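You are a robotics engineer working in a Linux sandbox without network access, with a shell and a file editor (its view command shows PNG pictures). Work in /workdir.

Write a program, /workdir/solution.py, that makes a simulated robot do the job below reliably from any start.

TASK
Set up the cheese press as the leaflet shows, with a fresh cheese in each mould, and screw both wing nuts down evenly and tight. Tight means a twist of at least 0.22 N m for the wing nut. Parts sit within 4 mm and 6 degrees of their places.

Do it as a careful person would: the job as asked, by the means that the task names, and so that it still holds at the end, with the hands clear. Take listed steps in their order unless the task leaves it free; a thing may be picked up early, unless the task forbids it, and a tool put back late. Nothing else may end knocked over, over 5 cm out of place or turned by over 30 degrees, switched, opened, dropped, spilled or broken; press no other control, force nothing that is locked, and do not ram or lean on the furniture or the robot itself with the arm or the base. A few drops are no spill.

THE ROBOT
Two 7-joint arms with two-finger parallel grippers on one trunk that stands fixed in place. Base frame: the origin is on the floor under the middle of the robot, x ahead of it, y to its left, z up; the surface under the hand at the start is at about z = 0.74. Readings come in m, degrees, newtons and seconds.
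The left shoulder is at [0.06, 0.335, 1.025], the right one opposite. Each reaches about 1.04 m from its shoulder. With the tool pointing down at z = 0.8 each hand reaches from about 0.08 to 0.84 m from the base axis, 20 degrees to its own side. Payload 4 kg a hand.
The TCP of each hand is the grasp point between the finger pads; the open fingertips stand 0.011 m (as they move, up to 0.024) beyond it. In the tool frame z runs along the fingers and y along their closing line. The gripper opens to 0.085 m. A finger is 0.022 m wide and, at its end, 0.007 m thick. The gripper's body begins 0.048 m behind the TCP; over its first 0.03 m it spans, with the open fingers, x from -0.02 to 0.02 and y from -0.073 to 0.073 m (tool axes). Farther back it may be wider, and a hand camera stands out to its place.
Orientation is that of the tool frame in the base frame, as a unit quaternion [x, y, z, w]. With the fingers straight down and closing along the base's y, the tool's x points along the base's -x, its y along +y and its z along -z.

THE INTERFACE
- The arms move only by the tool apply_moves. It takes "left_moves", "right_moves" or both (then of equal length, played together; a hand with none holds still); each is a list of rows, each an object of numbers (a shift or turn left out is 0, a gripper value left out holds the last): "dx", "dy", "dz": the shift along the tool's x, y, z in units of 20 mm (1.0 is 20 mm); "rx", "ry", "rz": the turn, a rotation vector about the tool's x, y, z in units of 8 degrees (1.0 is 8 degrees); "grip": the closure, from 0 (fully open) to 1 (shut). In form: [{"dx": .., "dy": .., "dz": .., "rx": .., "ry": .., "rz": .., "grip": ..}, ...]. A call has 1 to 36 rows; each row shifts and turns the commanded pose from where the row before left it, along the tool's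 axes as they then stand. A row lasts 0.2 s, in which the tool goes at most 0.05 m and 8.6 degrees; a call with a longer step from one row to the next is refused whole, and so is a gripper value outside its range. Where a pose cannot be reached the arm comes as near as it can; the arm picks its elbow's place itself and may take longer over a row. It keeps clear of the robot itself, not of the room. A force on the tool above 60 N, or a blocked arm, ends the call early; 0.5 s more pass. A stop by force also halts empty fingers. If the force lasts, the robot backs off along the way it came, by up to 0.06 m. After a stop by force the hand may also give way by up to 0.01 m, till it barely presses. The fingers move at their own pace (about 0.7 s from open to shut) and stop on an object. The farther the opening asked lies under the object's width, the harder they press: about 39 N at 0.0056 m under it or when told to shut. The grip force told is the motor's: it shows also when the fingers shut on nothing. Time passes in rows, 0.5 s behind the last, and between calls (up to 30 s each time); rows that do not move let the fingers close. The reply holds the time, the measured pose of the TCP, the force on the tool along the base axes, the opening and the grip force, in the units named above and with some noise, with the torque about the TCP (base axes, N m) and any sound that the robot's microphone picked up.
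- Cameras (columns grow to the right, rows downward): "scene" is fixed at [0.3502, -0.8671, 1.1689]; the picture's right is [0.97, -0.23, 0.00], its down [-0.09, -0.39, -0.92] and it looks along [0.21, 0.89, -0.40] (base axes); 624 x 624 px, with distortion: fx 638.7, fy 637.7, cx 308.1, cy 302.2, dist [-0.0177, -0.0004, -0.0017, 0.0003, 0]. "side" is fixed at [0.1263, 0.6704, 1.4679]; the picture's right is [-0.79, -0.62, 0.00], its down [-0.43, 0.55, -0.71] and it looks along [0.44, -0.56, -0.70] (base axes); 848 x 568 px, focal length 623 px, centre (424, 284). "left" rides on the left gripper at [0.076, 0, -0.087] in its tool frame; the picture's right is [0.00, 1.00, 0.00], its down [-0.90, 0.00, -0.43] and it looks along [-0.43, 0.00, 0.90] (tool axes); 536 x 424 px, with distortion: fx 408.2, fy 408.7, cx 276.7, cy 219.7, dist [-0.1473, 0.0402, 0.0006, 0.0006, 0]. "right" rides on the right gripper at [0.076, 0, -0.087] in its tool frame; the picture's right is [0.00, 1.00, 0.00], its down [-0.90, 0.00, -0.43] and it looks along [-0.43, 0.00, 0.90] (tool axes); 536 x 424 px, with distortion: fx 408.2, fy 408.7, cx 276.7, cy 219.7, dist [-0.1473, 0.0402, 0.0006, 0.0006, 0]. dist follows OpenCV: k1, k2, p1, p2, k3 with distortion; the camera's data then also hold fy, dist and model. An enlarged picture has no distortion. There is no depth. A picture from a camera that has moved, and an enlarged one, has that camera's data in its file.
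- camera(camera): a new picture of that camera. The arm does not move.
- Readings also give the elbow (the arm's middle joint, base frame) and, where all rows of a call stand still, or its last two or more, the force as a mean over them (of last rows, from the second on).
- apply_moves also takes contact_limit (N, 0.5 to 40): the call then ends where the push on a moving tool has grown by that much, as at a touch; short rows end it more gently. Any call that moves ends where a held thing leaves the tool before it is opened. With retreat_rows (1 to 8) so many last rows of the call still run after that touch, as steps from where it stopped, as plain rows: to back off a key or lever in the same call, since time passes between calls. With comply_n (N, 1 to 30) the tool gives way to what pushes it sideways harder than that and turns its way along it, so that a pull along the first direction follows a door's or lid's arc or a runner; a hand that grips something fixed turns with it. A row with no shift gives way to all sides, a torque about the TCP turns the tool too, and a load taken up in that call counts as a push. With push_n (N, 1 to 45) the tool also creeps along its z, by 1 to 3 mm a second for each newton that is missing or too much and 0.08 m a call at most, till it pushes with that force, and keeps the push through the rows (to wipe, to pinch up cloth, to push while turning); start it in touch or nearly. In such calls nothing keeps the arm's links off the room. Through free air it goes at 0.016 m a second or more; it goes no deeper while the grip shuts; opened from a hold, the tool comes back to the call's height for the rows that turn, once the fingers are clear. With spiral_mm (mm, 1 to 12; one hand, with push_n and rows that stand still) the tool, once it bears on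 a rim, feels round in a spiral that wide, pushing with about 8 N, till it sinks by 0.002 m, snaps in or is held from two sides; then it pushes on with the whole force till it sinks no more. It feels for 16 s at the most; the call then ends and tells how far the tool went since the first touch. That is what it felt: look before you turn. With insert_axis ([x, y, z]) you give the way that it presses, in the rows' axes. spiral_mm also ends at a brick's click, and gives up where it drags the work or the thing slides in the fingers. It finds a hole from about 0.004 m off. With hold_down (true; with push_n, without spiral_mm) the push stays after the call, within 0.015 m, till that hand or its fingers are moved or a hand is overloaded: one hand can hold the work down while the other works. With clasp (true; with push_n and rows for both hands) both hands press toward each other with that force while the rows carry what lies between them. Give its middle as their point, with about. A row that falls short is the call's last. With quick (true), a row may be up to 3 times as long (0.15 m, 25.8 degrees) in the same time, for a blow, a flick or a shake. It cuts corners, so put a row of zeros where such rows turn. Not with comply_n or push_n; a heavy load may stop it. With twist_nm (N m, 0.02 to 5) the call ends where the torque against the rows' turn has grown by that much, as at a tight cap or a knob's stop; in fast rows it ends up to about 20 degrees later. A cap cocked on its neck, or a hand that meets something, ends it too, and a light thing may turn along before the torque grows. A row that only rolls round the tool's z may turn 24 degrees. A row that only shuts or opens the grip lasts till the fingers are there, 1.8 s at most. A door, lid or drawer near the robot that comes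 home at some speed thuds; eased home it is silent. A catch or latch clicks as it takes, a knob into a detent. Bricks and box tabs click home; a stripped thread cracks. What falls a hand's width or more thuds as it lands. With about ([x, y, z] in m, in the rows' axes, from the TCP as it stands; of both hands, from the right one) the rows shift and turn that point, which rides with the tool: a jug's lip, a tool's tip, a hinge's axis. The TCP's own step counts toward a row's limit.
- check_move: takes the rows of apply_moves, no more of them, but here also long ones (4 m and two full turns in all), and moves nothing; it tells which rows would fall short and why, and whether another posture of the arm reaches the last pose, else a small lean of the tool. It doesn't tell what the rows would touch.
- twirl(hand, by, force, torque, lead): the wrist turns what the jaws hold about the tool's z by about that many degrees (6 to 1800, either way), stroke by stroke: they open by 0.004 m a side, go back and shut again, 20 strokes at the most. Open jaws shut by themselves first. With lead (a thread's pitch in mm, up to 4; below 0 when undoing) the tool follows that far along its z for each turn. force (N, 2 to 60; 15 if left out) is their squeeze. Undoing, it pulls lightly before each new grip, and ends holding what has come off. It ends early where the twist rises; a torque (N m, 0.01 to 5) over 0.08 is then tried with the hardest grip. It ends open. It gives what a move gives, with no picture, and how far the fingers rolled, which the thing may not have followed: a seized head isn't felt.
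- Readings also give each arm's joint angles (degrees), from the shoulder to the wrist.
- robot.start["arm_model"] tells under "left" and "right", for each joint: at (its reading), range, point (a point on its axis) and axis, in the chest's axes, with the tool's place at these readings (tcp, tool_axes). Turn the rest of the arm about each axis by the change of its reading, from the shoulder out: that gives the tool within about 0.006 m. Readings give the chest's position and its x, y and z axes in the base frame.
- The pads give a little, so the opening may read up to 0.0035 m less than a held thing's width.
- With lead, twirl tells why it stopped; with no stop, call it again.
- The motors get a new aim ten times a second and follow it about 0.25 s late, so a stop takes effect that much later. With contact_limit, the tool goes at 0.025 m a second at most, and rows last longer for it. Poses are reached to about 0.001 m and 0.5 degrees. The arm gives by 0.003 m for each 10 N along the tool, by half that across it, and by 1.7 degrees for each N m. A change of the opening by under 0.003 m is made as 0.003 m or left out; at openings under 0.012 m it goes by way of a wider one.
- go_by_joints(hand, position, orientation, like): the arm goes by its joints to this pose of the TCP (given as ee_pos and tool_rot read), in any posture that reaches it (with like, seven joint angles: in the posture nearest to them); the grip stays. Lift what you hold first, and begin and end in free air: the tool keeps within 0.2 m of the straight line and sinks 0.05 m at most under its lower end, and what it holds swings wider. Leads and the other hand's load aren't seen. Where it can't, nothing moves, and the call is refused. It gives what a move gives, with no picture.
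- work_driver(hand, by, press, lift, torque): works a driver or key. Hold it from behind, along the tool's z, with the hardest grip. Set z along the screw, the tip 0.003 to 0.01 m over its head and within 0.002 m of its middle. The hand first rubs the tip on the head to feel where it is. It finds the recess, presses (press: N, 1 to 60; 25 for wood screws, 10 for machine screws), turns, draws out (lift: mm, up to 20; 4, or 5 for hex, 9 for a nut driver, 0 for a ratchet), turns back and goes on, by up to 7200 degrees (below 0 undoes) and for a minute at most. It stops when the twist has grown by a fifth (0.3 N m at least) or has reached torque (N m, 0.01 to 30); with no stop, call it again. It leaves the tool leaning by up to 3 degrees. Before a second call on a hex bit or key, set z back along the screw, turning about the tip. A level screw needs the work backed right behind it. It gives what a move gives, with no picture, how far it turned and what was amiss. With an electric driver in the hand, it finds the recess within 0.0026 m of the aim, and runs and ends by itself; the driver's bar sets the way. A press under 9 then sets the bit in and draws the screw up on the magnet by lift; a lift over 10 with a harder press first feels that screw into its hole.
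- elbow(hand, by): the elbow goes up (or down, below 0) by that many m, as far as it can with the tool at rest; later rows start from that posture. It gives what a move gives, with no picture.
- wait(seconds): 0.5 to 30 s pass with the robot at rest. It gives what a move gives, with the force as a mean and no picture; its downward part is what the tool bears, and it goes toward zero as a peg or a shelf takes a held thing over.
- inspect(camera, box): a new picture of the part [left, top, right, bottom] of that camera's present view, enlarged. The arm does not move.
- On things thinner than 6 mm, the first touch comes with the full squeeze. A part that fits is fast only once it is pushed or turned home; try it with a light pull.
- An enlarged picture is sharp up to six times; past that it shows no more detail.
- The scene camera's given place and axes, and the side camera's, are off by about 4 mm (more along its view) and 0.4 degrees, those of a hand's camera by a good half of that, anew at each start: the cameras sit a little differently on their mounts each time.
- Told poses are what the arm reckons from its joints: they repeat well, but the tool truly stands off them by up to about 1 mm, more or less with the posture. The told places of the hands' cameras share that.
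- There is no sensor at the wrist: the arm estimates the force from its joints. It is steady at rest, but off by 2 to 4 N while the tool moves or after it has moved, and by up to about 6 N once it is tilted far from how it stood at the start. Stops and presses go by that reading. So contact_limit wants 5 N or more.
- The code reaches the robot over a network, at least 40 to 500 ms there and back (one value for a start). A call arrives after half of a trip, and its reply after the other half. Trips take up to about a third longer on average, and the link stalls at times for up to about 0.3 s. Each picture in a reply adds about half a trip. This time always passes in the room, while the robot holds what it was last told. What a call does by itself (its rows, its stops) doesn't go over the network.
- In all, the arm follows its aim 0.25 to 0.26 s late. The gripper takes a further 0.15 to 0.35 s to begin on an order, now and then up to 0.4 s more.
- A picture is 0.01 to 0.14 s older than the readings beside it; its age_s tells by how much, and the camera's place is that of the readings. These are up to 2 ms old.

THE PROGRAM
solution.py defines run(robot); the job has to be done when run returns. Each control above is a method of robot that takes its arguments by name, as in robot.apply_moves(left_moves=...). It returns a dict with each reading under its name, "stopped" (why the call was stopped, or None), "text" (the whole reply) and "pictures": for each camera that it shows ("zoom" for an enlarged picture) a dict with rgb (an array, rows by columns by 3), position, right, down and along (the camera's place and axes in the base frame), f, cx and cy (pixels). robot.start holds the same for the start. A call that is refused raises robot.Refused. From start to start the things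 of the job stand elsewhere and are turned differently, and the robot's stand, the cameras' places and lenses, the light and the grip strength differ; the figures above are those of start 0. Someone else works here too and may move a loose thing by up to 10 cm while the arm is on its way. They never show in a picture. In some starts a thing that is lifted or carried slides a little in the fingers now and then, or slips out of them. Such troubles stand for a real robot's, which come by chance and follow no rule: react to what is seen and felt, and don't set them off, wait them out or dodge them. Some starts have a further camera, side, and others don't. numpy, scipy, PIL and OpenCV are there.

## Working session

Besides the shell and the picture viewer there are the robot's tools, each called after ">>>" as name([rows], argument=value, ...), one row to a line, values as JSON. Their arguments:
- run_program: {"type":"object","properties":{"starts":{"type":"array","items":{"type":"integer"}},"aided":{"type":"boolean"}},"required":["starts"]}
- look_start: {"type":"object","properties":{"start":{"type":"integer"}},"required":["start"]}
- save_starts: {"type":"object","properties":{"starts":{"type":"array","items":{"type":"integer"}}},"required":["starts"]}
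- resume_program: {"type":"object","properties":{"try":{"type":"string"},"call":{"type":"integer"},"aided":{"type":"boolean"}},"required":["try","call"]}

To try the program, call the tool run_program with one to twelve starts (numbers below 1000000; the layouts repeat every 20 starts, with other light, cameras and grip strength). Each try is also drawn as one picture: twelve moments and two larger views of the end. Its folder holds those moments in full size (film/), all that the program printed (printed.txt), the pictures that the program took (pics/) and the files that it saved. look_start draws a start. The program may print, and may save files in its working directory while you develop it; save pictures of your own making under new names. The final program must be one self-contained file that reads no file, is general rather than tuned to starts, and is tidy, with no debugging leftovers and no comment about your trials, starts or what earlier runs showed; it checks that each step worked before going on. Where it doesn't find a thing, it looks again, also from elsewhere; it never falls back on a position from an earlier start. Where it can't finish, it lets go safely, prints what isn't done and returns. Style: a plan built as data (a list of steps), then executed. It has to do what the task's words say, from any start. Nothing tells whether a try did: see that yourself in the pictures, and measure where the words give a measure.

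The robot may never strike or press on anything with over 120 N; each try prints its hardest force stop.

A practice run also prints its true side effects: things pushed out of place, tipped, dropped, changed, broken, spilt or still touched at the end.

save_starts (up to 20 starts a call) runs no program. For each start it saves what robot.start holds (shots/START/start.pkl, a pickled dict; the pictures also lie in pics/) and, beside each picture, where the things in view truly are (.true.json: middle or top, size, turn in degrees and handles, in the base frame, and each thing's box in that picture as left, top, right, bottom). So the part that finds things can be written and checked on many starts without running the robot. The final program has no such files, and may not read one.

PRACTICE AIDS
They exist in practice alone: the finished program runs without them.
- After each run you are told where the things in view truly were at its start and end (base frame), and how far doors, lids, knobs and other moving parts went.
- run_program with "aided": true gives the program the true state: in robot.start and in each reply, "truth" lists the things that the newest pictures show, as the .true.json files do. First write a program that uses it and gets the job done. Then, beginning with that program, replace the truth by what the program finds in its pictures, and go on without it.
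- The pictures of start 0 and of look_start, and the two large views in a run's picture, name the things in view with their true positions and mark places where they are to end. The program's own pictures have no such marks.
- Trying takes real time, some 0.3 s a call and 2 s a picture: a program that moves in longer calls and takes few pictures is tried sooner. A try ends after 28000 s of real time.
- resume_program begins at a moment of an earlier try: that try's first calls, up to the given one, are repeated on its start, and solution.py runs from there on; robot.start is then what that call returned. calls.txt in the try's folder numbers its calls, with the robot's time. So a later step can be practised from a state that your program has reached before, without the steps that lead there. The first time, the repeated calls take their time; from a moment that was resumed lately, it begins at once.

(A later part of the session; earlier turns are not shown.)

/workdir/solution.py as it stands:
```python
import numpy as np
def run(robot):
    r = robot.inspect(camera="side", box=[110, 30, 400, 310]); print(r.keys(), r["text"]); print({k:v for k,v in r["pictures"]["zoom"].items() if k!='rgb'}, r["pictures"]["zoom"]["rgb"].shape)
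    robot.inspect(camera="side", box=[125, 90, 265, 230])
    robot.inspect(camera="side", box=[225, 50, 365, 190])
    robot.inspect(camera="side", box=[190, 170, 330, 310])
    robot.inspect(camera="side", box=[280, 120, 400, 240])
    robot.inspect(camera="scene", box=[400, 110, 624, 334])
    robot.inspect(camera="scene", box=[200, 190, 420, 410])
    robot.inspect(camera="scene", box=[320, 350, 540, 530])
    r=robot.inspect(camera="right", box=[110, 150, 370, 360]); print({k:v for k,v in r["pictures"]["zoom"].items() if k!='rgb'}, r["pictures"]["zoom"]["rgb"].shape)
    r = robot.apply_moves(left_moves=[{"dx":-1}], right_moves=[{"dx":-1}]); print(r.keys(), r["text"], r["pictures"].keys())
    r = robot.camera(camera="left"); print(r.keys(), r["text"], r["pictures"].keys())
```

View /workdir/dev/m1.png

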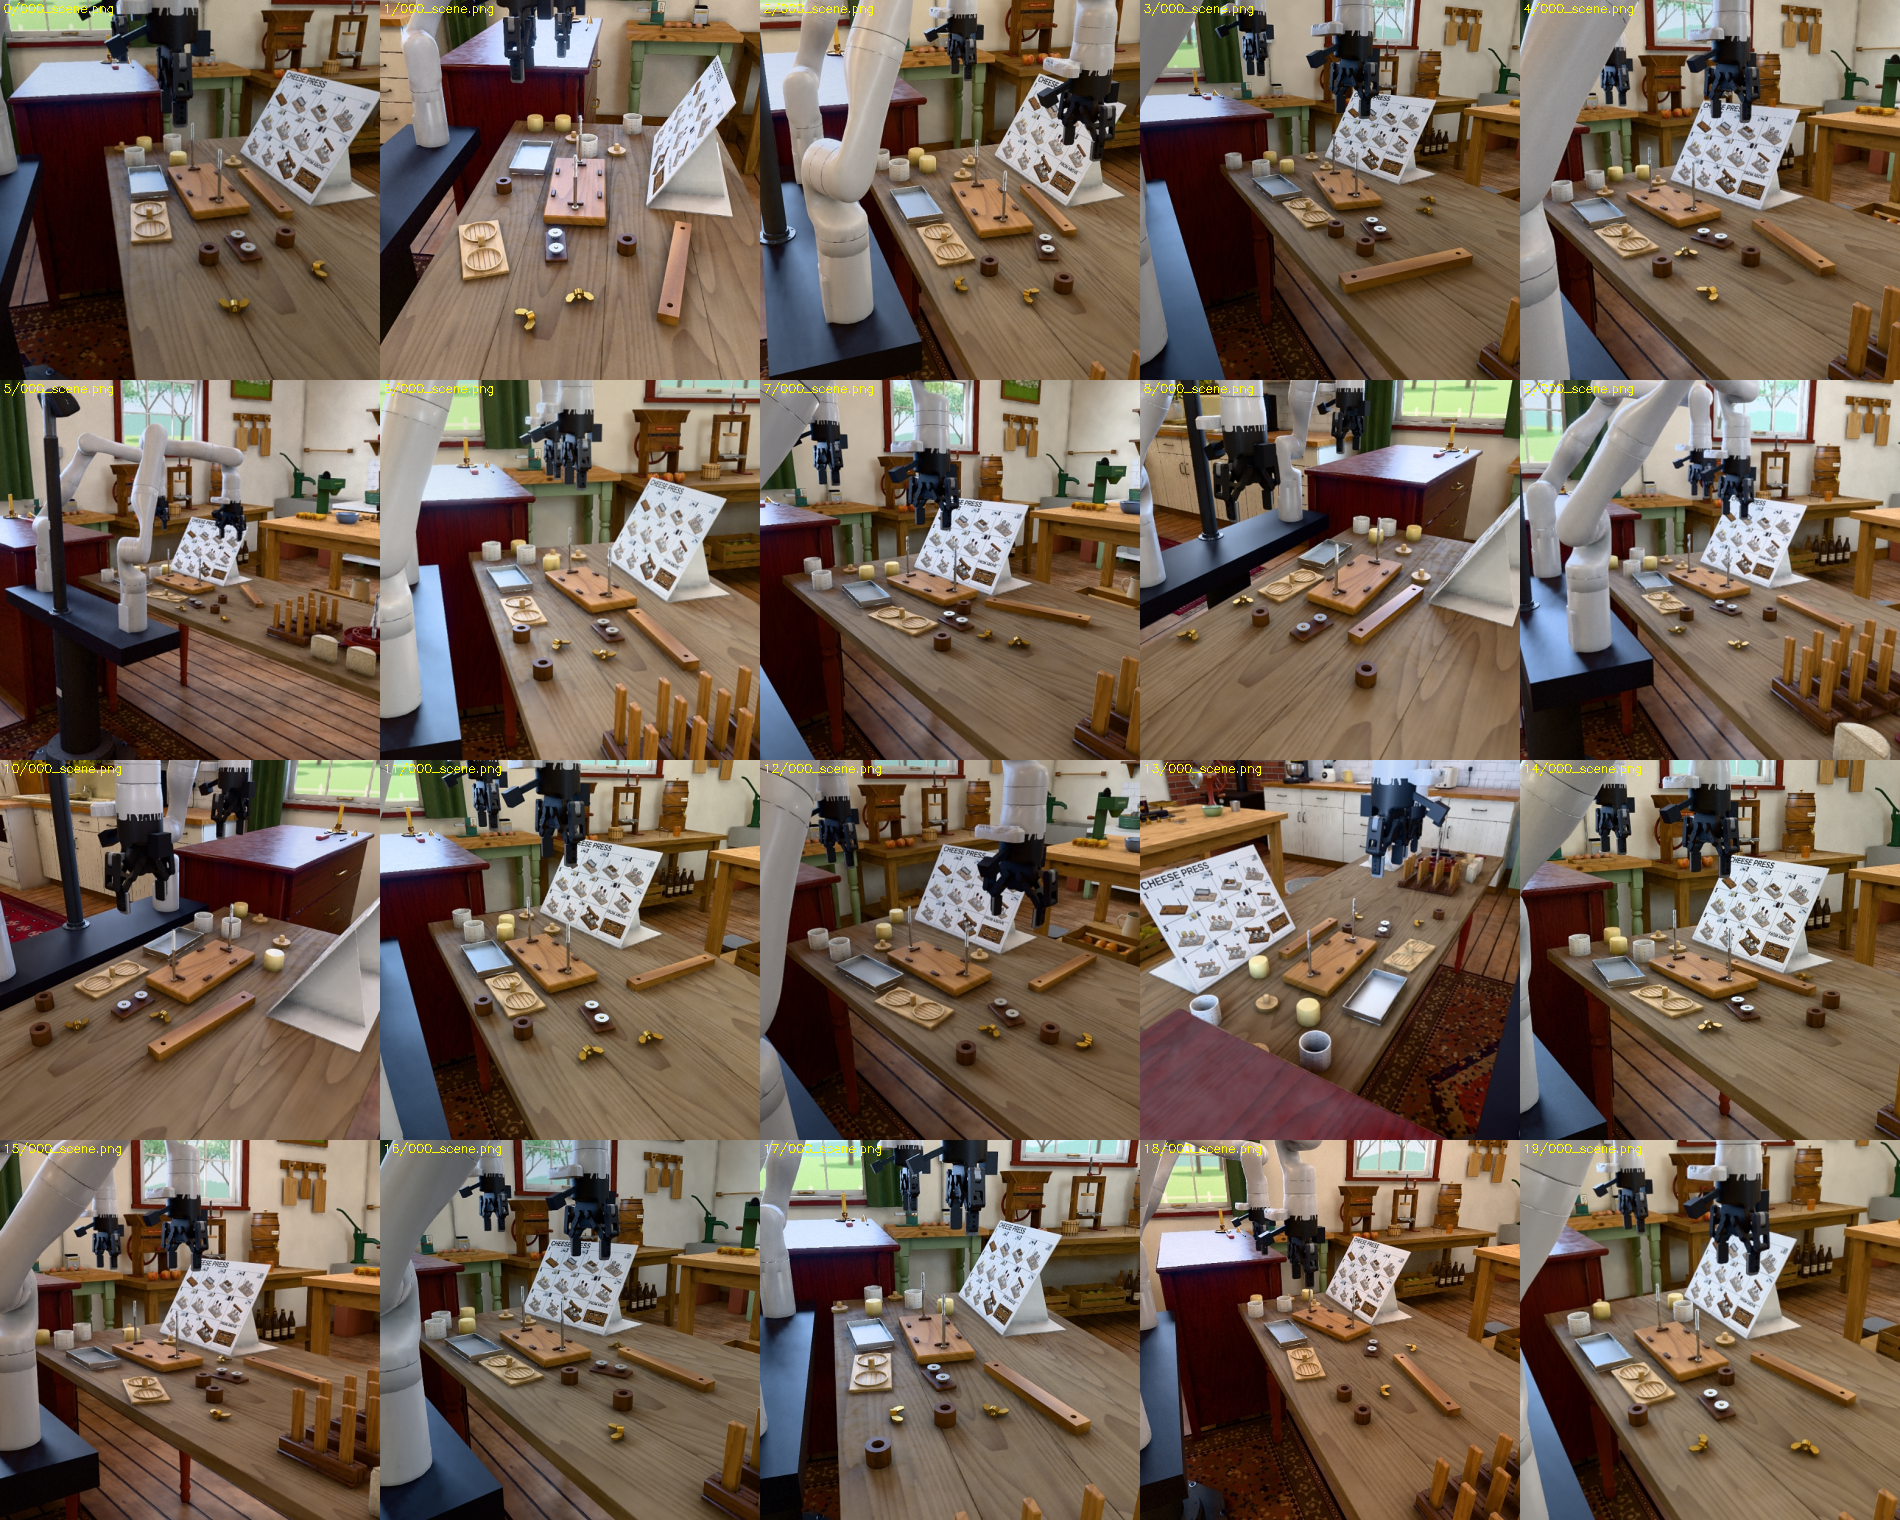

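View /workdir/dev/m2.png

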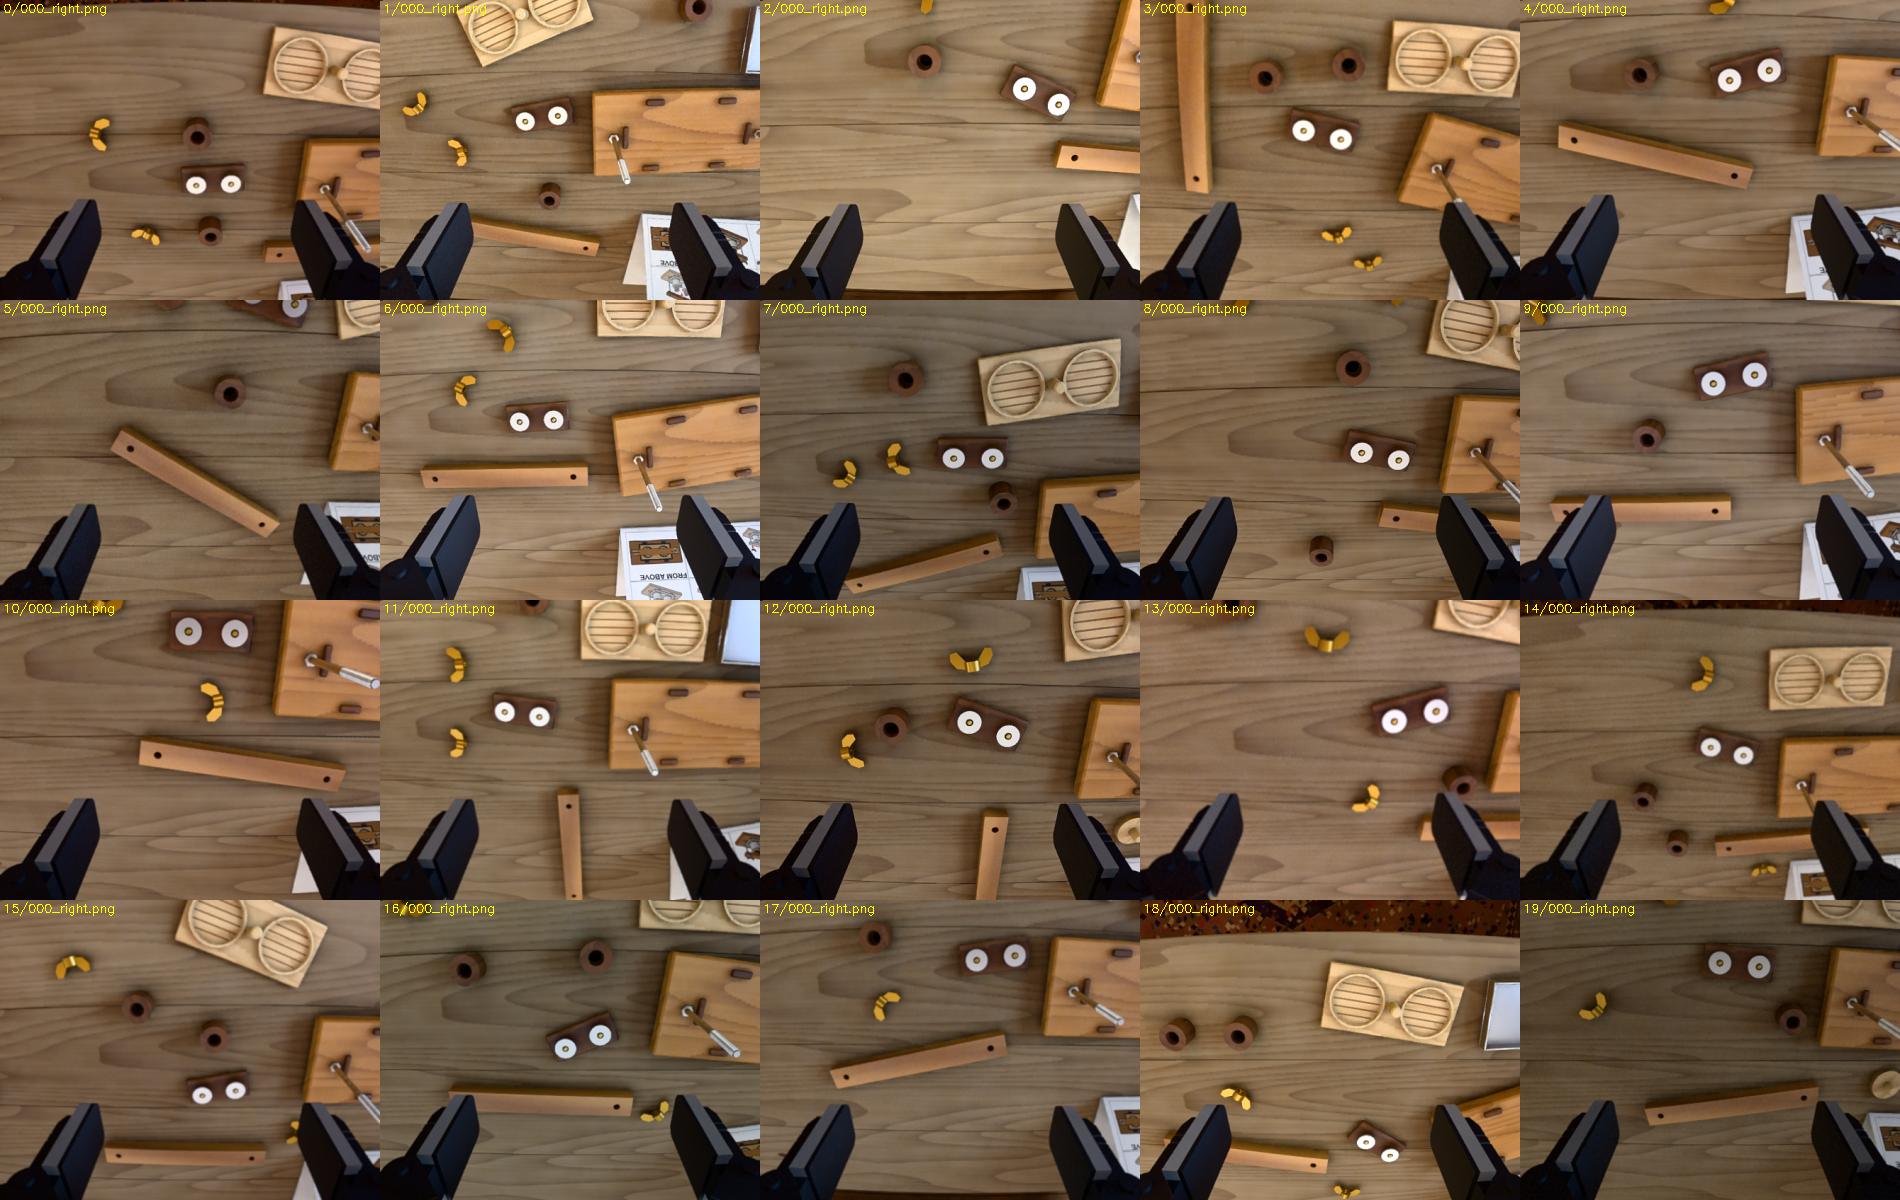

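View /workdir/dev/m3.png

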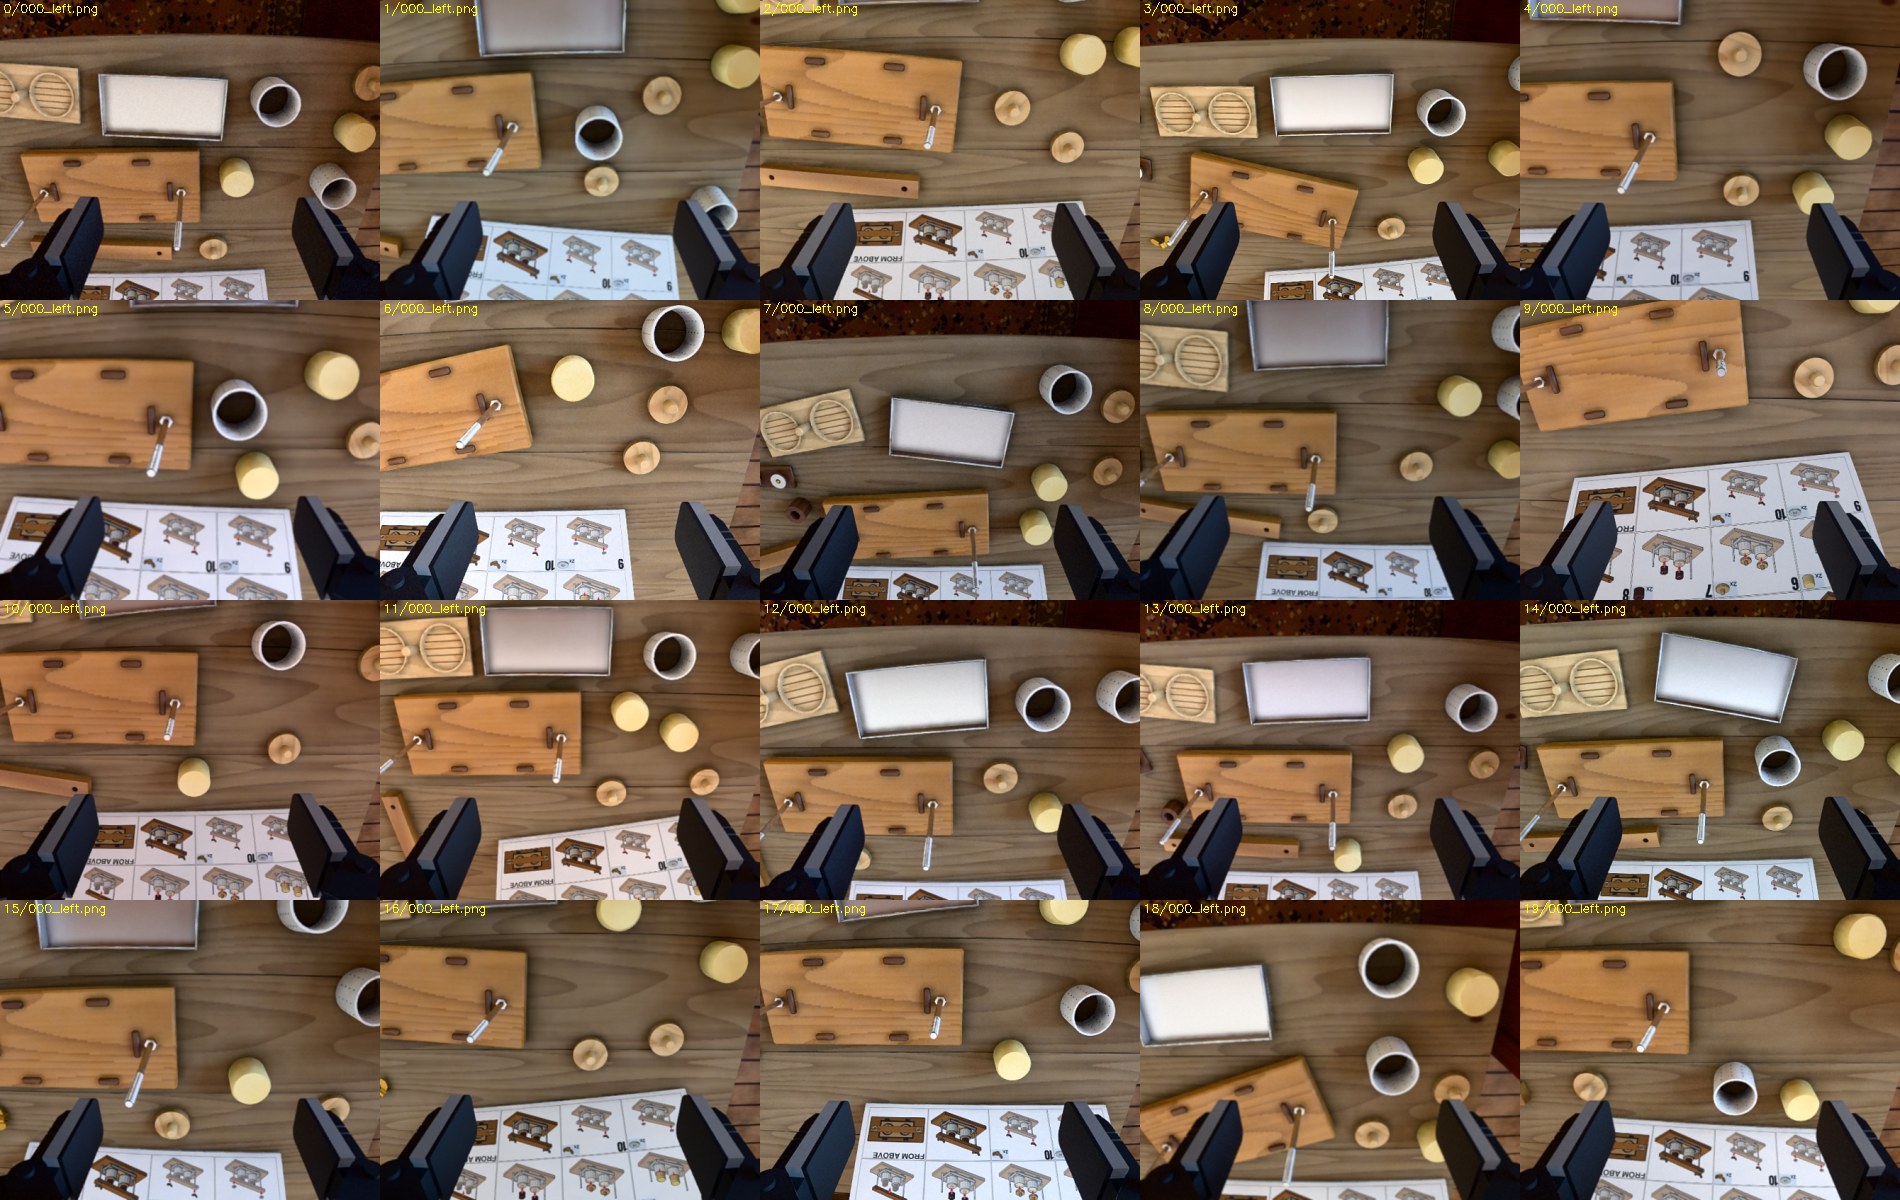

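```bash
cd /workdir; cat > dev/lib0.py <<'EOF'
import numpy as np, cv2, pickle
from scipy.spatial.transform import Rotation as Rot
np.set_printoptions(precision=4, suppress=True, linewidth=170)
DOWN = np.diag([-1.0, 1.0, -1.0])
def rz(d): return Rot.from_euler("z", d, degrees=True).as_matrix()
def ry(d): return Rot.from_euler("y", d, degrees=True).as_matrix()
def rx(d): return Rot.from_euler("x", d, degrees=True).as_matrix()
def down(yaw, pitch=0.0): return rz(yaw) @ ry(pitch) @ DOWN
CAM = np.array([0.076, 0, -0.087]); CAMZ = np.array([-0.43, 0, 0.903])
class Hand:
    def __init__(s, robot, name):
        s.robot, s.name = robot, name; s.take(robot.start); s.g = 0.0
    def take(s, r):
        n = s.name; s.r = r
        if n + "_ee_pos" in r:
            s.p = np.array(r[n + "_ee_pos"]); s.R = Rot.from_quat(r[n + "_tool_rot"]).as_matrix()
            s.F = np.array(r[n + "_ft_force"]); s.T = np.array(r[n + "_ft_torque"]); s.w = r[n + "_grip_width"]; s.f = r[n + "_finger_force"]; s.q = np.array(r[n + "_joint angles"])
        return r
    def rows(s, p, R, step=0.04, turn=7.5, p0=None, R0=None):
        p0 = s.p if p0 is None else p0; R0 = s.R if R0 is None else R0
        rv = Rot.from_matrix(R0.T @ R).as_rotvec(); d = np.asarray(p) - p0
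        n = max(1, int(np.ceil(max(np.linalg.norm(d) / step, np.degrees(np.linalg.norm(rv)) / turn))))
        out = []
        for i in range(n):
            Ri = R0 @ Rot.from_rotvec(rv * i / n).as_matrix(); t = Ri.T @ d / n / 0.02; w = np.degrees(rv) / n / 8
            out.append(dict(dx=t[0], dy=t[1], dz=t[2], rx=w[0], ry=w[1], rz=w[2]))
        return [{k: float(v) for k, v in r.items()} for r in out]
    def play(s, rows, **kw):
        for i in range(0, len(rows), 36):
            r = s.take(s.robot.apply_moves(**{s.name + "_moves": rows[i:i + 36]}, **kw))
            if r["stopped"]: print("STOP", r["stopped"]); break
        return r
    def go(s, p=None, R=None, step=0.04, turn=7.5, fix=0, **kw):
        p = s.p if p is None else np.asarray(p, float); R = s.R if R is None else R
        r = s.play(s.rows(p, R, step, turn), **kw)
        for _ in range(fix): r = s.play(s.rows(p, R))
        s.err = np.r_[(s.p - p) * 1000, np.degrees(Rot.from_matrix(s.R @ R.T).as_rotvec())]
        return r
    def grip(s, g, **kw):
        s.g = g; return s.play([{"grip": float(g)}], **kw)
    def aim(s, target, dist, R, **kw):
        return s.go(np.asarray(target) - R @ (CAM + CAMZ * dist), R, **kw)
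    def pic(s): return s.robot.camera(camera=s.name)
    def zoom(s, k, u=276.7, v=219.7):
        return s.robot.inspect(camera=s.name, box=[int(u - 268 / k), int(v - 212 / k), int(u + 268 / k), int(v + 212 / k)])
    def show(s, tag=""): print(tag, s.name, "p", s.p, "F", s.F, "T", s.T, "w", s.w, "f", s.f, "t", s.r.get("clock"))
def things(r, name): return [t for t in r["truth"] if t["name"] == name]
EOF
cat > dev/e1.py <<'EOF'
def run(robot):
    print(type(robot.start["truth"]), str(robot.start["truth"])[:600])
    L, Rr = Hand(robot, "left"), Hand(robot, "right")
    # accuracy
    for p, yaw in [((0.5,0.3,0.95),0),((0.6,0.2,0.95),30),((0.4,0.4,0.9),90),((0.55,0.3,1.0),180),((0.55,0.3,1.0),90),((0.55,0.3,1.0),0)]:
        for k in range(4):
            L.go(p, down(yaw)); print(p, yaw, k, L.err, L.F, L.T, L.q, L.r["clock"])
        robot.wait(seconds=1); r=L.take(robot.wait(seconds=1)); print('  wait', (L.p-p)*1000, L.F, L.T)
    for g in [0.1,0.2,0.3,0.4,0.5,0.6,0.7,0.8,0.9,0.95,1.0,0.5,0.51,0.52,0.53,0.54,0.55,0.56,0.57,0.58,0.57,0.56,0.55,0.54,0.53,0]:
        L.grip(g); print(g, L.w, L.f, L.r["clock"])
    print(L.r["text"])
    print(robot.check_move(left_moves=[{"dx":-30}]))
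EOF
cat dev/lib0.py dev/e1.py > solution.py
python3 - <<'EOF'
import pickle, numpy as np
from scipy.spatial.transform import Rotation as Rot
np.set_printoptions(precision=4,suppress=True)
for i in range(0,20,2):
    s=pickle.load(open(f'/workdir/shots/{i}/start.pkl','rb'))
    for h in ['left','right']:
        R=Rot.from_quat(s[h+'_tool_rot']).as_matrix(); p=np.array(s[h+'_ee_pos']); c=s['pictures'][h]
        print(i,h,R.T@(c['position']-p),R.T@c['along'],R.T@c['right'],c['f'],c['fy'],c['cx'],c['cy'],c['dist'])
EOF
```

```text
0 left [ 0.0758  0.0003 -0.0882] [-0.4303 -0.0004  0.9027] [-0.0006  1.      0.0002] 408.2 408.7 276.7 219.7 [-0.1473  0.0402  0.0006  0.0006  0.    ]
0 right [ 0.0755 -0.0008 -0.0863] [-0.4308  0.0013  0.9025] [ 0.      1.     -0.0014] 408.2 408.7 276.7 219.7 [-0.1473  0.0402  0.0006  0.0006  0.    ]
2 left [ 0.0755  0.     -0.0876] [-0.4318  0.0001  0.902 ] [-0.0003  1.     -0.0003] 408.2 408.7 276.7 219.7 [-0.1473  0.0402  0.0006  0.0006  0.    ]
2 right [ 0.0751 -0.0001 -0.0863] [-0.4304  0.0003  0.9027] [-0.0001  1.     -0.0004] 408.2 408.7 276.7 219.7 [-0.1473  0.0402  0.0006  0.0006  0.    ]
4 left [ 0.0756 -0.0005 -0.0879] [-0.4304  0.0012  0.9026] [ 0.0007  1.     -0.001 ] 408.2 408.7 276.7 219.7 [-0.1473  0.0402  0.0006  0.0006  0.    ]
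4 right [ 0.0754  0.0003 -0.0863] [-0.4291 -0.      0.9033] [-0.0014  1.     -0.0006] 408.2 408.7 276.7 219.7 [-0.1473  0.0402  0.0006  0.0006  0.    ]
6 left [ 0.0757 -0.0001 -0.0878] [-0.4304  0.0018  0.9027] [ 0.0007  1.     -0.0017] 408.2 408.7 276.7 219.7 [-0.1473  0.0402  0.0006  0.0006  0.    ]
6 right [ 0.0762  0.0003 -0.0863] [-0.4301  0.0018  0.9028] [-0.0005  1.     -0.0023] 408.2 408.7 276.7 219.7 [-0.1473  0.0402  0.0006  0.0006  0.    ]
8 left [ 0.0757  0.0003 -0.0877] [-0.4295 -0.0006  0.903 ] [-0.0018  1.     -0.0003] 408.2 408.7 276.7 219.7 [-0.1473  0.0402  0.0006  0.0006  0.    ]
8 right [ 0.0757 -0.0005 -0.0865] [-0.4292 -0.0013  0.9033] [-0.0021  1.      0.0005] 408.2 408.7 276.7 219.7 [-0.1473  0.0402  0.0006  0.0006  0.    ]
10 left [ 0.0756 -0.0004 -0.0878] [-0.43   -0.0009  0.9028] [0.0005 1.     0.0013] 408.2 408.7 276.7 219.7 [-0.1473  0.0402  0.0006  0.0006  0.    ]
10 right [ 0.0758  0.0006 -0.0863] [-0.4305 -0.0001  0.9026] [0.0012 1.     0.0007] 408.2 408.7 276.7 219.7 [-0.1473  0.0402  0.0006  0.0006  0.    ]
12 left [ 0.076  -0.0001 -0.0882] [-0.4303  0.0003  0.9027] [0.0011 1.     0.0002] 408.2 408.7 276.7 219.7 [-0.1473  0.0402  0.0006  0.0006  0.    ]
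12 right [ 0.0752 -0.     -0.0861] [-0.431  -0.0007  0.9024] [-0.0003  1.      0.0006] 408.2 408.7 276.7 219.7 [-0.1473  0.0402  0.0006  0.0006  0.    ]
14 left [ 0.0761 -0.0001 -0.0879] [-0.4301  0.0011  0.9028] [ 0.0009  1.     -0.0007] 408.2 408.7 276.7 219.7 [-0.1473  0.0402  0.0006  0.0006  0.    ]
14 right [ 0.0756 -0.0005 -0.086 ] [-0.4302  0.001   0.9027] [-0.0002  1.     -0.0012] 408.2 408.7 276.7 219.7 [-0.1473  0.0402  0.0006  0.0006  0.    ]
16 left [ 0.0756 -0.     -0.0875] [-0.4298  0.0001  0.9029] [-0.0008  1.     -0.0006] 408.2 408.7 276.7 219.7 [-0.1473  0.0402  0.0006  0.0006  0.    ]
16 right [ 0.0758  0.0001 -0.0865] [-0.4285  0.0011  0.9036] [ 0.0007  1.     -0.0009] 408.2 408.7 276.7 219.7 [-0.1473  0.0402  0.0006  0.0006  0.    ]
18 left [ 0.0757  0.0004 -0.0881] [-0.4308  0.0004  0.9024] [ 0.0006  1.     -0.0002] 408.2 408.7 276.7 219.7 [-0.1473  0.0402  0.0006  0.0006  0.    ]
18 right [ 0.0759 -0.0005 -0.0864] [-0.4303  0.0008  0.9028] [ 0.0013  1.     -0.0003] 408.2 408.7 276.7 219.7 [-0.1473  0.0402  0.0006  0.0006  0.    ]
```

>>> run_program(starts=[0], aided=true)

```text
start 0: the program ran to its end; ended at 74 s after 63 calls; force stops 0; side effects: none; picture: runs/003_start0/film.png
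truly, at the start (base frame, m): cheese press base middle [0.609, 0.029, 0.819], turned -89.0 degrees; whey pan middle [0.471, 0.118, 0.75], turned -93.0 degrees; draining board middle [0.448, -0.094, 0.758], turned -96.0 degrees; cheese mould middle [0.457, 0.278, 0.765], turned -74.0 degrees; fresh cheese middle [0.504, 0.411, 0.762], turned -9.0 degrees; follower middle [0.749, 0.202, 0.755], turned -89.0 degrees; pusher block middle [0.7, -0.249, 0.755], turned 70.0 degrees; washer middle [0.609, -0.221, 0.759], turned -87.0 degrees; cheese mould middle [0.598, 0.394, 0.765], turned -21.0 degrees; fresh cheese middle [0.583, 0.232, 0.762], turned -120.0 degrees; follower middle [0.429, 0.428, 0.755], turned 78.0 degrees; pusher block middle [0.534, -0.27, 0.755], turned -80.0 degrees; washer middle [0.611, -0.271, 0.759], turned -87.0 degrees; crossbar middle [0.751, -0.016, 0.75], turned 90.0 degrees; wing nut middle [0.715, -0.353, 0.749], turned 65.0 degrees; wing nut middle [0.536, -0.405, 0.749], turned 165.0 degrees
truly, at the end (base frame, m): cheese press base middle [0.609, 0.029, 0.819], turned -89.0 degrees; whey pan middle [0.471, 0.118, 0.75], turned -93.0 degrees; draining board middle [0.448, -0.094, 0.758], turned -96.0 degrees; cheese mould middle [0.457, 0.278, 0.765], turned -74.0 degrees; fresh cheese middle [0.504, 0.411, 0.762], turned -9.0 degrees; follower middle [0.749, 0.202, 0.755], turned -89.0 degrees; pusher block middle [0.7, -0.249, 0.755], turned 70.0 degrees; washer middle [0.609, -0.221, 0.759], turned -87.0 degrees; cheese mould middle [0.598, 0.394, 0.765], turned -21.0 degrees; fresh cheese middle [0.583, 0.232, 0.762], turned -120.0 degrees; follower middle [0.429, 0.428, 0.755], turned 78.0 degrees; pusher block middle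 [0.534, -0.27, 0.755], turned -80.0 degrees; washer middle [0.611, -0.271, 0.759], turned -87.0 degrees; crossbar middle [0.751, -0.016, 0.75], turned 90.0 degrees; wing nut middle [0.715, -0.353, 0.749], turned 65.0 degrees; wing nut middle [0.536, -0.405, 0.749], turned 165.0 degrees
re reaches the last pose from here)', 'left hand would fall short': 'row 1 (row 1: joint 7 at its end (1 is at the shoulder); short by 0.415 m and 0.0 degrees; no clear posture reaches the last pose from here)', 'truth': [{'name': 'cheese press base', 'centre': [0.609, 0.029, 0.819], 'size': [0.29, 0.136, 0.158], 'yaw': -89.0, 'tilt': 0, 'foot_top_z': [0.74, 0.898]}, {'name': 'whey pan', 'centre': [0.471, 0.118, 0.75], 'size': [0.182, 0.094, 0.02], 'yaw': -93.0, 'tilt': 0, 'foot_top_z': [0.74, 0.76]}, {'name': 'draining board', 'centre': [0.448, -0.094, 0.758], 'size': [0.173, 0.085, 0.036], 'yaw': -96.0, 'tilt': 0, 'foot_top_z': [0.74, 0.776]}, {'name': 'cheese mould', 'centre': [0.457, 0.278, 0.765], 'size': [0.06, 0.06, 0.05], 'yaw': -74.0, 'tilt': 0, 'foot_top_z': [0.74, 0.79]}, {'name': 'fresh cheese', 'centre': [0.504, 0.411, 0.762], 'size': [0.051, 0.051, 0.044], 'yaw': -9.0, 'tilt': 0, 'foot_top_z': [0.74, 0.784]}, {'name': 'follower', 'centre': [0.749, 0.202, 0.755], 'size': [0.052, 0.052, 0.031], 'yaw': -89.0, 'tilt': 0, 'foot_top_z': [0.74, 0.771]}, {'name': 'pusher block', 'centre': [0.7, -0.249, 0.755], 'size': [0.038, 0.038, 0.03], 'yaw': 70.0, 'tilt': 0, 'foot_top_z': [0.74, 0.77]}, {'name': 'washer', 'centre': [0.609, -0.221, 0.759], 'size': [0.028, 0.028, 0.004], 'yaw': -87.0, 'tilt': 0, 'foot_top_z': [0.757, 0.761]}, {'name': 'cheese mould', 'centre': [0.598, 0.394, 0.765], 'size': [0.06, 0.06, 0.05], 'yaw': -21.0, 'tilt': 0, 'foot_top_z': [0.74, 0.79]}, {'name': 'fresh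 cheese', 'centre': [0.583, 0.232, 0.762], 'size': [0.051, 0.051, 0.044], 'yaw': -120.0, 'tilt': 0, 'foot_top_z': [0.74, 0.784]}, {'name': 'follower', 'centre': [0.429, 0.428, 0.755], 'size': [0.052, 0.052, 0.031], 'yaw': 78.0, 'tilt': 0, 'foot_top_z': [0.74, 0.771]}, {'name': 'pusher block', 'centre': [0.534, -0.27, 0.755], 'size': [0.038, 0.038, 0.03], 'yaw': -80.0, 'tilt': 0, 'foot_top_z': [0.74, 0.77]}, {'name': 'washer', 'centre': [0.611, -0.271, 0.759], 'size': [0.028, 0.028, 0.004], 'yaw': -87.0, 'tilt': 0, 'foot_top_z': [0.757, 0.761]}, {'name': 'crossbar', 'centre': [0.751, -0.016, 0.75], 'size': [0.276, 0.034, 0.02], 'yaw': 90.0, 'tilt': 0, 'foot_top_z': [0.74, 0.76]}, {'name': 'wing nut', 'centre': [0.715, -0.353, 0.749], 'size': [0.048, 0.018, 0.023], 'yaw': 65.0, 'tilt': 90, 'foot_top_z': [0.74, 0.758]}, {'name': 'wing nut', 'centre': [0.536, -0.405, 0.749], 'size': [0.048, 0.018, 0.023], 'yaw': 165.0, 'tilt': 90, 'foot_top_z': [0.74, 0.758]}], 'pictures': {}}
```

```bash
cd /workdir; cut -c1-220 runs/003_start0/printed.txt | sed -n 2,82p
```

```text
(0.5, 0.3, 0.95) 0 0 [ 0.1     0.1    -1.1    -0.1146  0.2292  0.1146] [-0.3  0.   1.4] [-0.04  0.02  0.41] [-17.7  26.9 -31.2  94.8  15.1  62.7 162.1] 1.7
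(0.5, 0.3, 0.95) 0 1 [-0.2    -0.2     0.7    -0.1146  0.1146  0.1146] [-0.4 -0.1  0.7] [0.03 0.04 0.25] [-17.6  26.7 -31.2  94.8  15.1  62.9 162.1] 2.5
(0.5, 0.3, 0.95) 0 2 [ 0.1    -0.6     0.2     0.2292 -0.3438 -0.2292] [-0.6  0.5  0.2] [ 0.16 -0.14  0.15] [-17.4  26.6 -31.2  95.   15.4  62.5 161.9] 3.3
(0.5, 0.3, 0.95) 0 3 [-0.2     0.4     0.3     0.2292 -0.3438 -0.2292] [-0.5  0.1 -1. ] [ 0.17 -0.2   0.29] [-17.6  26.5 -31.2  95.2  15.4  62.4 162.1] 4.0
  wait [-0.2  0.4  0.3] [-0.6  0.  -1. ] [ 0.17 -0.2   0.3 ]
(0.6, 0.2, 0.95) 30 0 [ 1.2    -0.5    -1.1    -0.3104  0.2728  0.3796] [-0.3  1.6 -0.3] [-0.19  0.15  0.23] [  2.   40.1 -21.9  69.5  14.1  73.3 126.3] 8.7
(0.6, 0.2, 0.95) 30 1 [-0.3     0.6     0.4     0.1107  0.0297 -0.2036] [-1.4  0.   0. ] [ 0.13 -0.21 -0.01] [  2.   39.7 -22.   69.9  14.5  73.1 126.6] 9.5
(0.6, 0.2, 0.95) 30 2 [-0.3     0.7     0.4     0.1107  0.0297 -0.2036] [-1.4 -0.1 -0.1] [ 0.15 -0.23 -0.01] [  2.   39.7 -22.   69.9  14.5  73.1 126.6] 10.2
(0.6, 0.2, 0.95) 30 3 [ 0.5    -0.1    -0.5    -0.4212  0.2432  0.2689] [-1.1 -1.1 -0.9] [ 0.22 -0.29  0.22] [  1.8  39.8 -22.   69.8  14.1  73.  126.4] 11.0
  wait [ 0.5 -0.2 -0.3] [-1.3 -1.  -0.9] [ 0.2  -0.31  0.22]
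(0.4, 0.4, 0.9) 90 0 [-0.8    -0.2    -0.1     0.1621 -0.3242  0.3242] [ 0.2 -1.   0. ] [ 0.39 -0.05  0.28] [-18.3  16.7  -8.2 117.6   3.5  45.4  97.7] 16.3
(0.4, 0.4, 0.9) 90 1 [ 0.5    -0.7     0.      0.      0.3242 -0.3242] [ 0.9 -0.6  0.3] [0.28 0.2  0.18] [-18.4  17.3  -8.4 116.7   3.5  46.5  98.3] 17.1
(0.4, 0.4, 0.9) 90 2 [-0.4     0.7     0.6    -0.081  -0.2431  0.1621] [ 1.  -0.1 -0.5] [0.35 0.14 0.1 ] [-18.8  16.9  -8.3 117.1   3.1  46.   98.5] 17.8
(0.4, 0.4, 0.9) 90 3 [ 1.     -0.3    -0.5    -0.081   0.081  -0.1621] [ 0.3  0.2 -1.1] [0.04 0.02 0.09] [-18.5  17.3  -8.4 116.8   3.4  46.3  98.3] 18.7
  wait [ 1.  -0.1 -0.3] [ 0.2  0.1 -1.3] [ 0.05 -0.01  0.09]
(0.55, 0.3, 1.0) 180 0 [-0.5    -0.1    -0.4     0.4584  0.1146  0.2292] [0.  0.2 0.4] [0.09 0.05 0.21] [10.3 26.9 10.7 80.2 -4.6 73.5  0.4] 25.0
(0.55, 0.3, 1.0) 180 1 [-0.2    -0.6    -0.1    -0.3438 -0.3438  0.1146] [-1.2  0.  -1.5] [ 0.05 -0.12  0.24] [ 9.9 26.6 10.5 80.6 -5.2 72.9  0.9] 25.8
(0.55, 0.3, 1.0) 180 2 [ 0.5     0.6    -0.2    -0.2292  0.1146 -0.3438] [-1.1 -0.4 -0.2] [ 0.08 -0.19  0.27] [ 9.7 27.  10.4 80.  -5.1 73.6  1.4] 26.5
(0.55, 0.3, 1.0) 180 3 [ 0.1    -0.3    -0.1     0.3438 -0.      0.1146] [-1.5 -1.  -0.1] [ 0.38 -0.23  0.21] [10.3 26.9 10.6 80.2 -4.6 73.5  0.4] 27.3
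  wait [ 0.  -0.2  0.2] [-1.2 -1.1  0.7] [ 0.26 -0.18  0.05]
(0.55, 0.3, 1.0) 90 0 [-0.1     0.2     0.3    -0.081  -0.081   0.1621] [-0.9 -0.2 -0.4] [ 0.22 -0.14  0.14] [ -3.3  27.3 -10.4  79.7   4.9  73.3  82.6] 33.6
(0.55, 0.3, 1.0) 90 1 [-0.2    -0.5     0.5    -0.162   0.     -0.4049] [-0.4 -0.4 -0.2] [ 0.22 -0.05  0.17] [ -3.2  27.4 -10.5  79.7   4.9  73.3  82.9] 34.3
(0.55, 0.3, 1.0) 90 2 [ 0.1    -0.5    -0.9     0.      0.3242  0.1621] [ 0.9 -0.1  0.7] [ 0.24 -0.04  0.26] [ -3.   27.8 -10.3  79.2   4.9  73.9  82.3] 35.1
(0.55, 0.3, 1.0) 90 3 [ 0.2     0.6     0.2     0.4052 -0.2431  0.1621] [ 0.2 -0.2  0.5] [ 0.15 -0.06  0.12] [ -2.9  27.3 -10.2  79.8   5.3  73.3  82.1] 35.9
  wait [0.3 0.6 0.2] [ 0.2 -0.1  0.5] [ 0.13 -0.05  0.12]
(0.55, 0.3, 1.0) 0 0 [-0.2     0.2     0.1    -0.2292  0.     -0.4584] [ 0.3 -0.7 -0.6] [ 0.48  0.06 -0.01] [-15.3  30.1 -30.6  79.2  15.1  74.8 164.6] 42.1
(0.55, 0.3, 1.0) 0 1 [-0.2     0.3     0.4    -0.2292  0.      0.2292] [ 0.9 -0.9  0.5] [0.56 0.17 0.07] [-15.2  30.1 -30.4  79.2  15.1  74.7 164. ] 42.9
(0.55, 0.3, 1.0) 0 2 [ 0.2    -0.2    -0.7     0.3438 -0.1146  0.2292] [ 0.2  0.2 -0.5] [0.28 0.03 0.35] [-14.7  30.1 -30.3  79.3  15.5  74.6 163.5] 43.7
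(0.55, 0.3, 1.0) 0 3 [ 0.3    -0.2     1.     -0.2292  0.     -0.3438] [ 0.  -0.2 -0.3] [ 0.19 -0.07 -0.02] [-15.2  30.1 -30.6  79.   15.1  74.9 164.5] 44.4
  wait [ 0.3 -0.1  0.9] [ 0.  -0.2 -0.2] [ 0.18 -0.07 -0.02]
0.1 0.0763 0.0 48.7
0.2 0.0684 0.1 49.7
0.3 0.0592 0.1 50.9
0.4 0.0513 0.1 52.0
0.5 0.0423 0.2 53.0
0.6 0.0345 0.0 54.1
0.7 0.0252 0.0 55.3
0.8 0.0171 0.1 56.3
0.9 0.0084 0.0 57.4
0.95 0.0032 0.1 59.0
1.0 0.0 31.5 60.2
0.5 0.0423 0.0 61.6
0.51 0.0423 0.0 62.4
0.52 0.0423 0.0 63.1
0.53 0.0397 0.0 64.4
0.54 0.0397 0.1 65.2
0.55 0.0397 0.1 65.9
0.56 0.0365 0.0 67.2
0.57 0.0365 0.2 68.0
0.58 0.0365 0.1 68.7
0.57 0.0365 0.0 69.5
0.56 0.0365 0.1 70.2
0.55 0.0397 0.1 71.5
0.54 0.0397 0.2 72.3
0.53 0.0397 0.0 73.0
0 0.0853 0.0 74.4
clock: 74.4
left_ee_pos: [0.5503, 0.3, 1.0009]
left_tool_rot: [0.003, 1.0, -0.002, 0.0]
left_ft_force: [0.1, 0.0, -0.4]
left_mean force: [0.01, -0.01, -0.33]
left_ft_torque: [0.16, -0.07, -0.03]
left_grip_width: 0.0853
left_finger_force: 0.0
left_joint angles: [-15.2, 30.1, -30.6, 79.0, 15.2, 74.9, 164.4]
left_elbow: [0.26, 0.3909, 1.39]
right_ee_pos: [0.4709, -0.2712, 1.0272]
right_tool_rot: [0.0, 1.0, 0.0, 0.0]
right_ft_force: [-1.4, 0.6, -0.4]
right_mean force: [-1.41, 0.57, -0.46]
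right_ft_torque: [-0.05, -0.16, 0.02]
right_grip_width: 0.0853
right_finger_force: 0.0
right_joint angles: [-38.4, 38.0, -81.5, 89.8, 37.6, 84.9, 135.2]
right_elbow: [0.252, -0.496, 1.3603]
left joints allow a turn about the tool's z of: [50.0, -360.0]
chest position: [0.0, 0.0, 1.0247]
chest axes: [[1.0, 0.0, 0.0], [0.0, 1.0, 0.0], [0.0, 0.0, 1.0]]
{'stopped': None, 'text': 'left hand would fall short: row 1 (row 1: joint 7 at its end (1 is at the shoulder); short by 0.415 m and 0.0 degrees; no clear posture reaches the last pose from here)', 'left hand would fall 
```

```bash
cd /workdir; cat > dev/e2.py <<'EOF'
def run(robot):
    L, H = Hand(robot, "left"), Hand(robot, "right")
    s = robot.start
    T = lambda n, i=0: np.array(things(s, n)[i]["centre"])
    log=[]
    def shot(h, tag, target, dist, R, k):
        h.go(np.r_[h.p[:2], max(h.p[2], 1.0)]) if h.p[2] < 0.99 else None
        p = np.asarray(target) - R @ (CAM + CAMZ * dist)
        h.go(np.r_[p[:2], max(p[2], 1.0)], R); h.go(p, R)
        r = h.zoom(k); print(tag, h.err, h.p); log.append((tag, r["pictures"]["zoom"]))
    b = T("cheese press base")
    shot(H, "nut", T("wing nut", 1), 0.2, down(0, 25.5), 6)
    shot(H, "nut obl", T("wing nut", 1), 0.2, down(0, -20), 6)
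    shot(H, "nut obl2", T("wing nut", 1), 0.2, down(-90, -25), 6)
    shot(H, "pusher", T("pusher block", 1), 0.2, down(0, 25.5), 5)
    shot(H, "pusher", T("pusher block", 1), 0.2, down(0, -15), 5)
    shot(H, "washer", (T("washer", 0)+T("washer", 1))/2, 0.2, down(0, 25.5), 2.5)
    shot(H, "washer", (T("washer", 0)+T("washer", 1))/2, 0.2, down(0, -35), 2.5)
    shot(H, "board", T("draining board"), 0.25, down(0, 25.5), 1.6)
    shot(H, "board", T("draining board"), 0.25, down(0, -25), 1.6)
    shot(H, "base", b*[1,1,0]+[0,0,0.76], 0.37, down(0, 25.5), 1.45)
    shot(H, "base", b, 0.35, down(0, -25), 1.35)
    shot(H, "rodtop", b*[1,1,0]+[0,-0.115,0.885], 0.2, down(0, -35), 5)
    shot(H, "bar", T("crossbar"), 0.37, down(0, 0), 1.55)
    H.go([0.45,-0.35,1.05], down(0))
    shot(L, "pan", T("whey pan"), 0.25, down(0, 25.5), 1.6)
    shot(L, "pan", T("whey pan"), 0.25, down(0, -25), 1.6)
    shot(L, "mould", T("cheese mould"), 0.22, down(0, 25.5), 3)
    shot(L, "mould", T("cheese mould"), 0.22, down(0, -25), 3)
    shot(L, "cheese", T("fresh cheese"), 0.22, down(0, 25.5), 3)
    shot(L, "cheese", T("fresh cheese"), 0.22, down(0, -25), 3)
    shot(L, "follower", T("follower",1), 0.22, down(0, 25.5), 3.5)
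    shot(L, "follower", T("follower",1), 0.22, down(0, -25), 3.5)
    L.go(np.r_[L.p[:2],1.0], down(0))
    for g in (0, 0.3, 0.6, 0.8, 1.0):
        L.grip(g); log.append(("fingers %s"%L.w, L.pic()["pictures"]["left"]))
    pickle.dump(log, open("log.pkl","wb"))
EOF
cat dev/lib0.py dev/e2.py > solution.py
```

```text
(no output)
```

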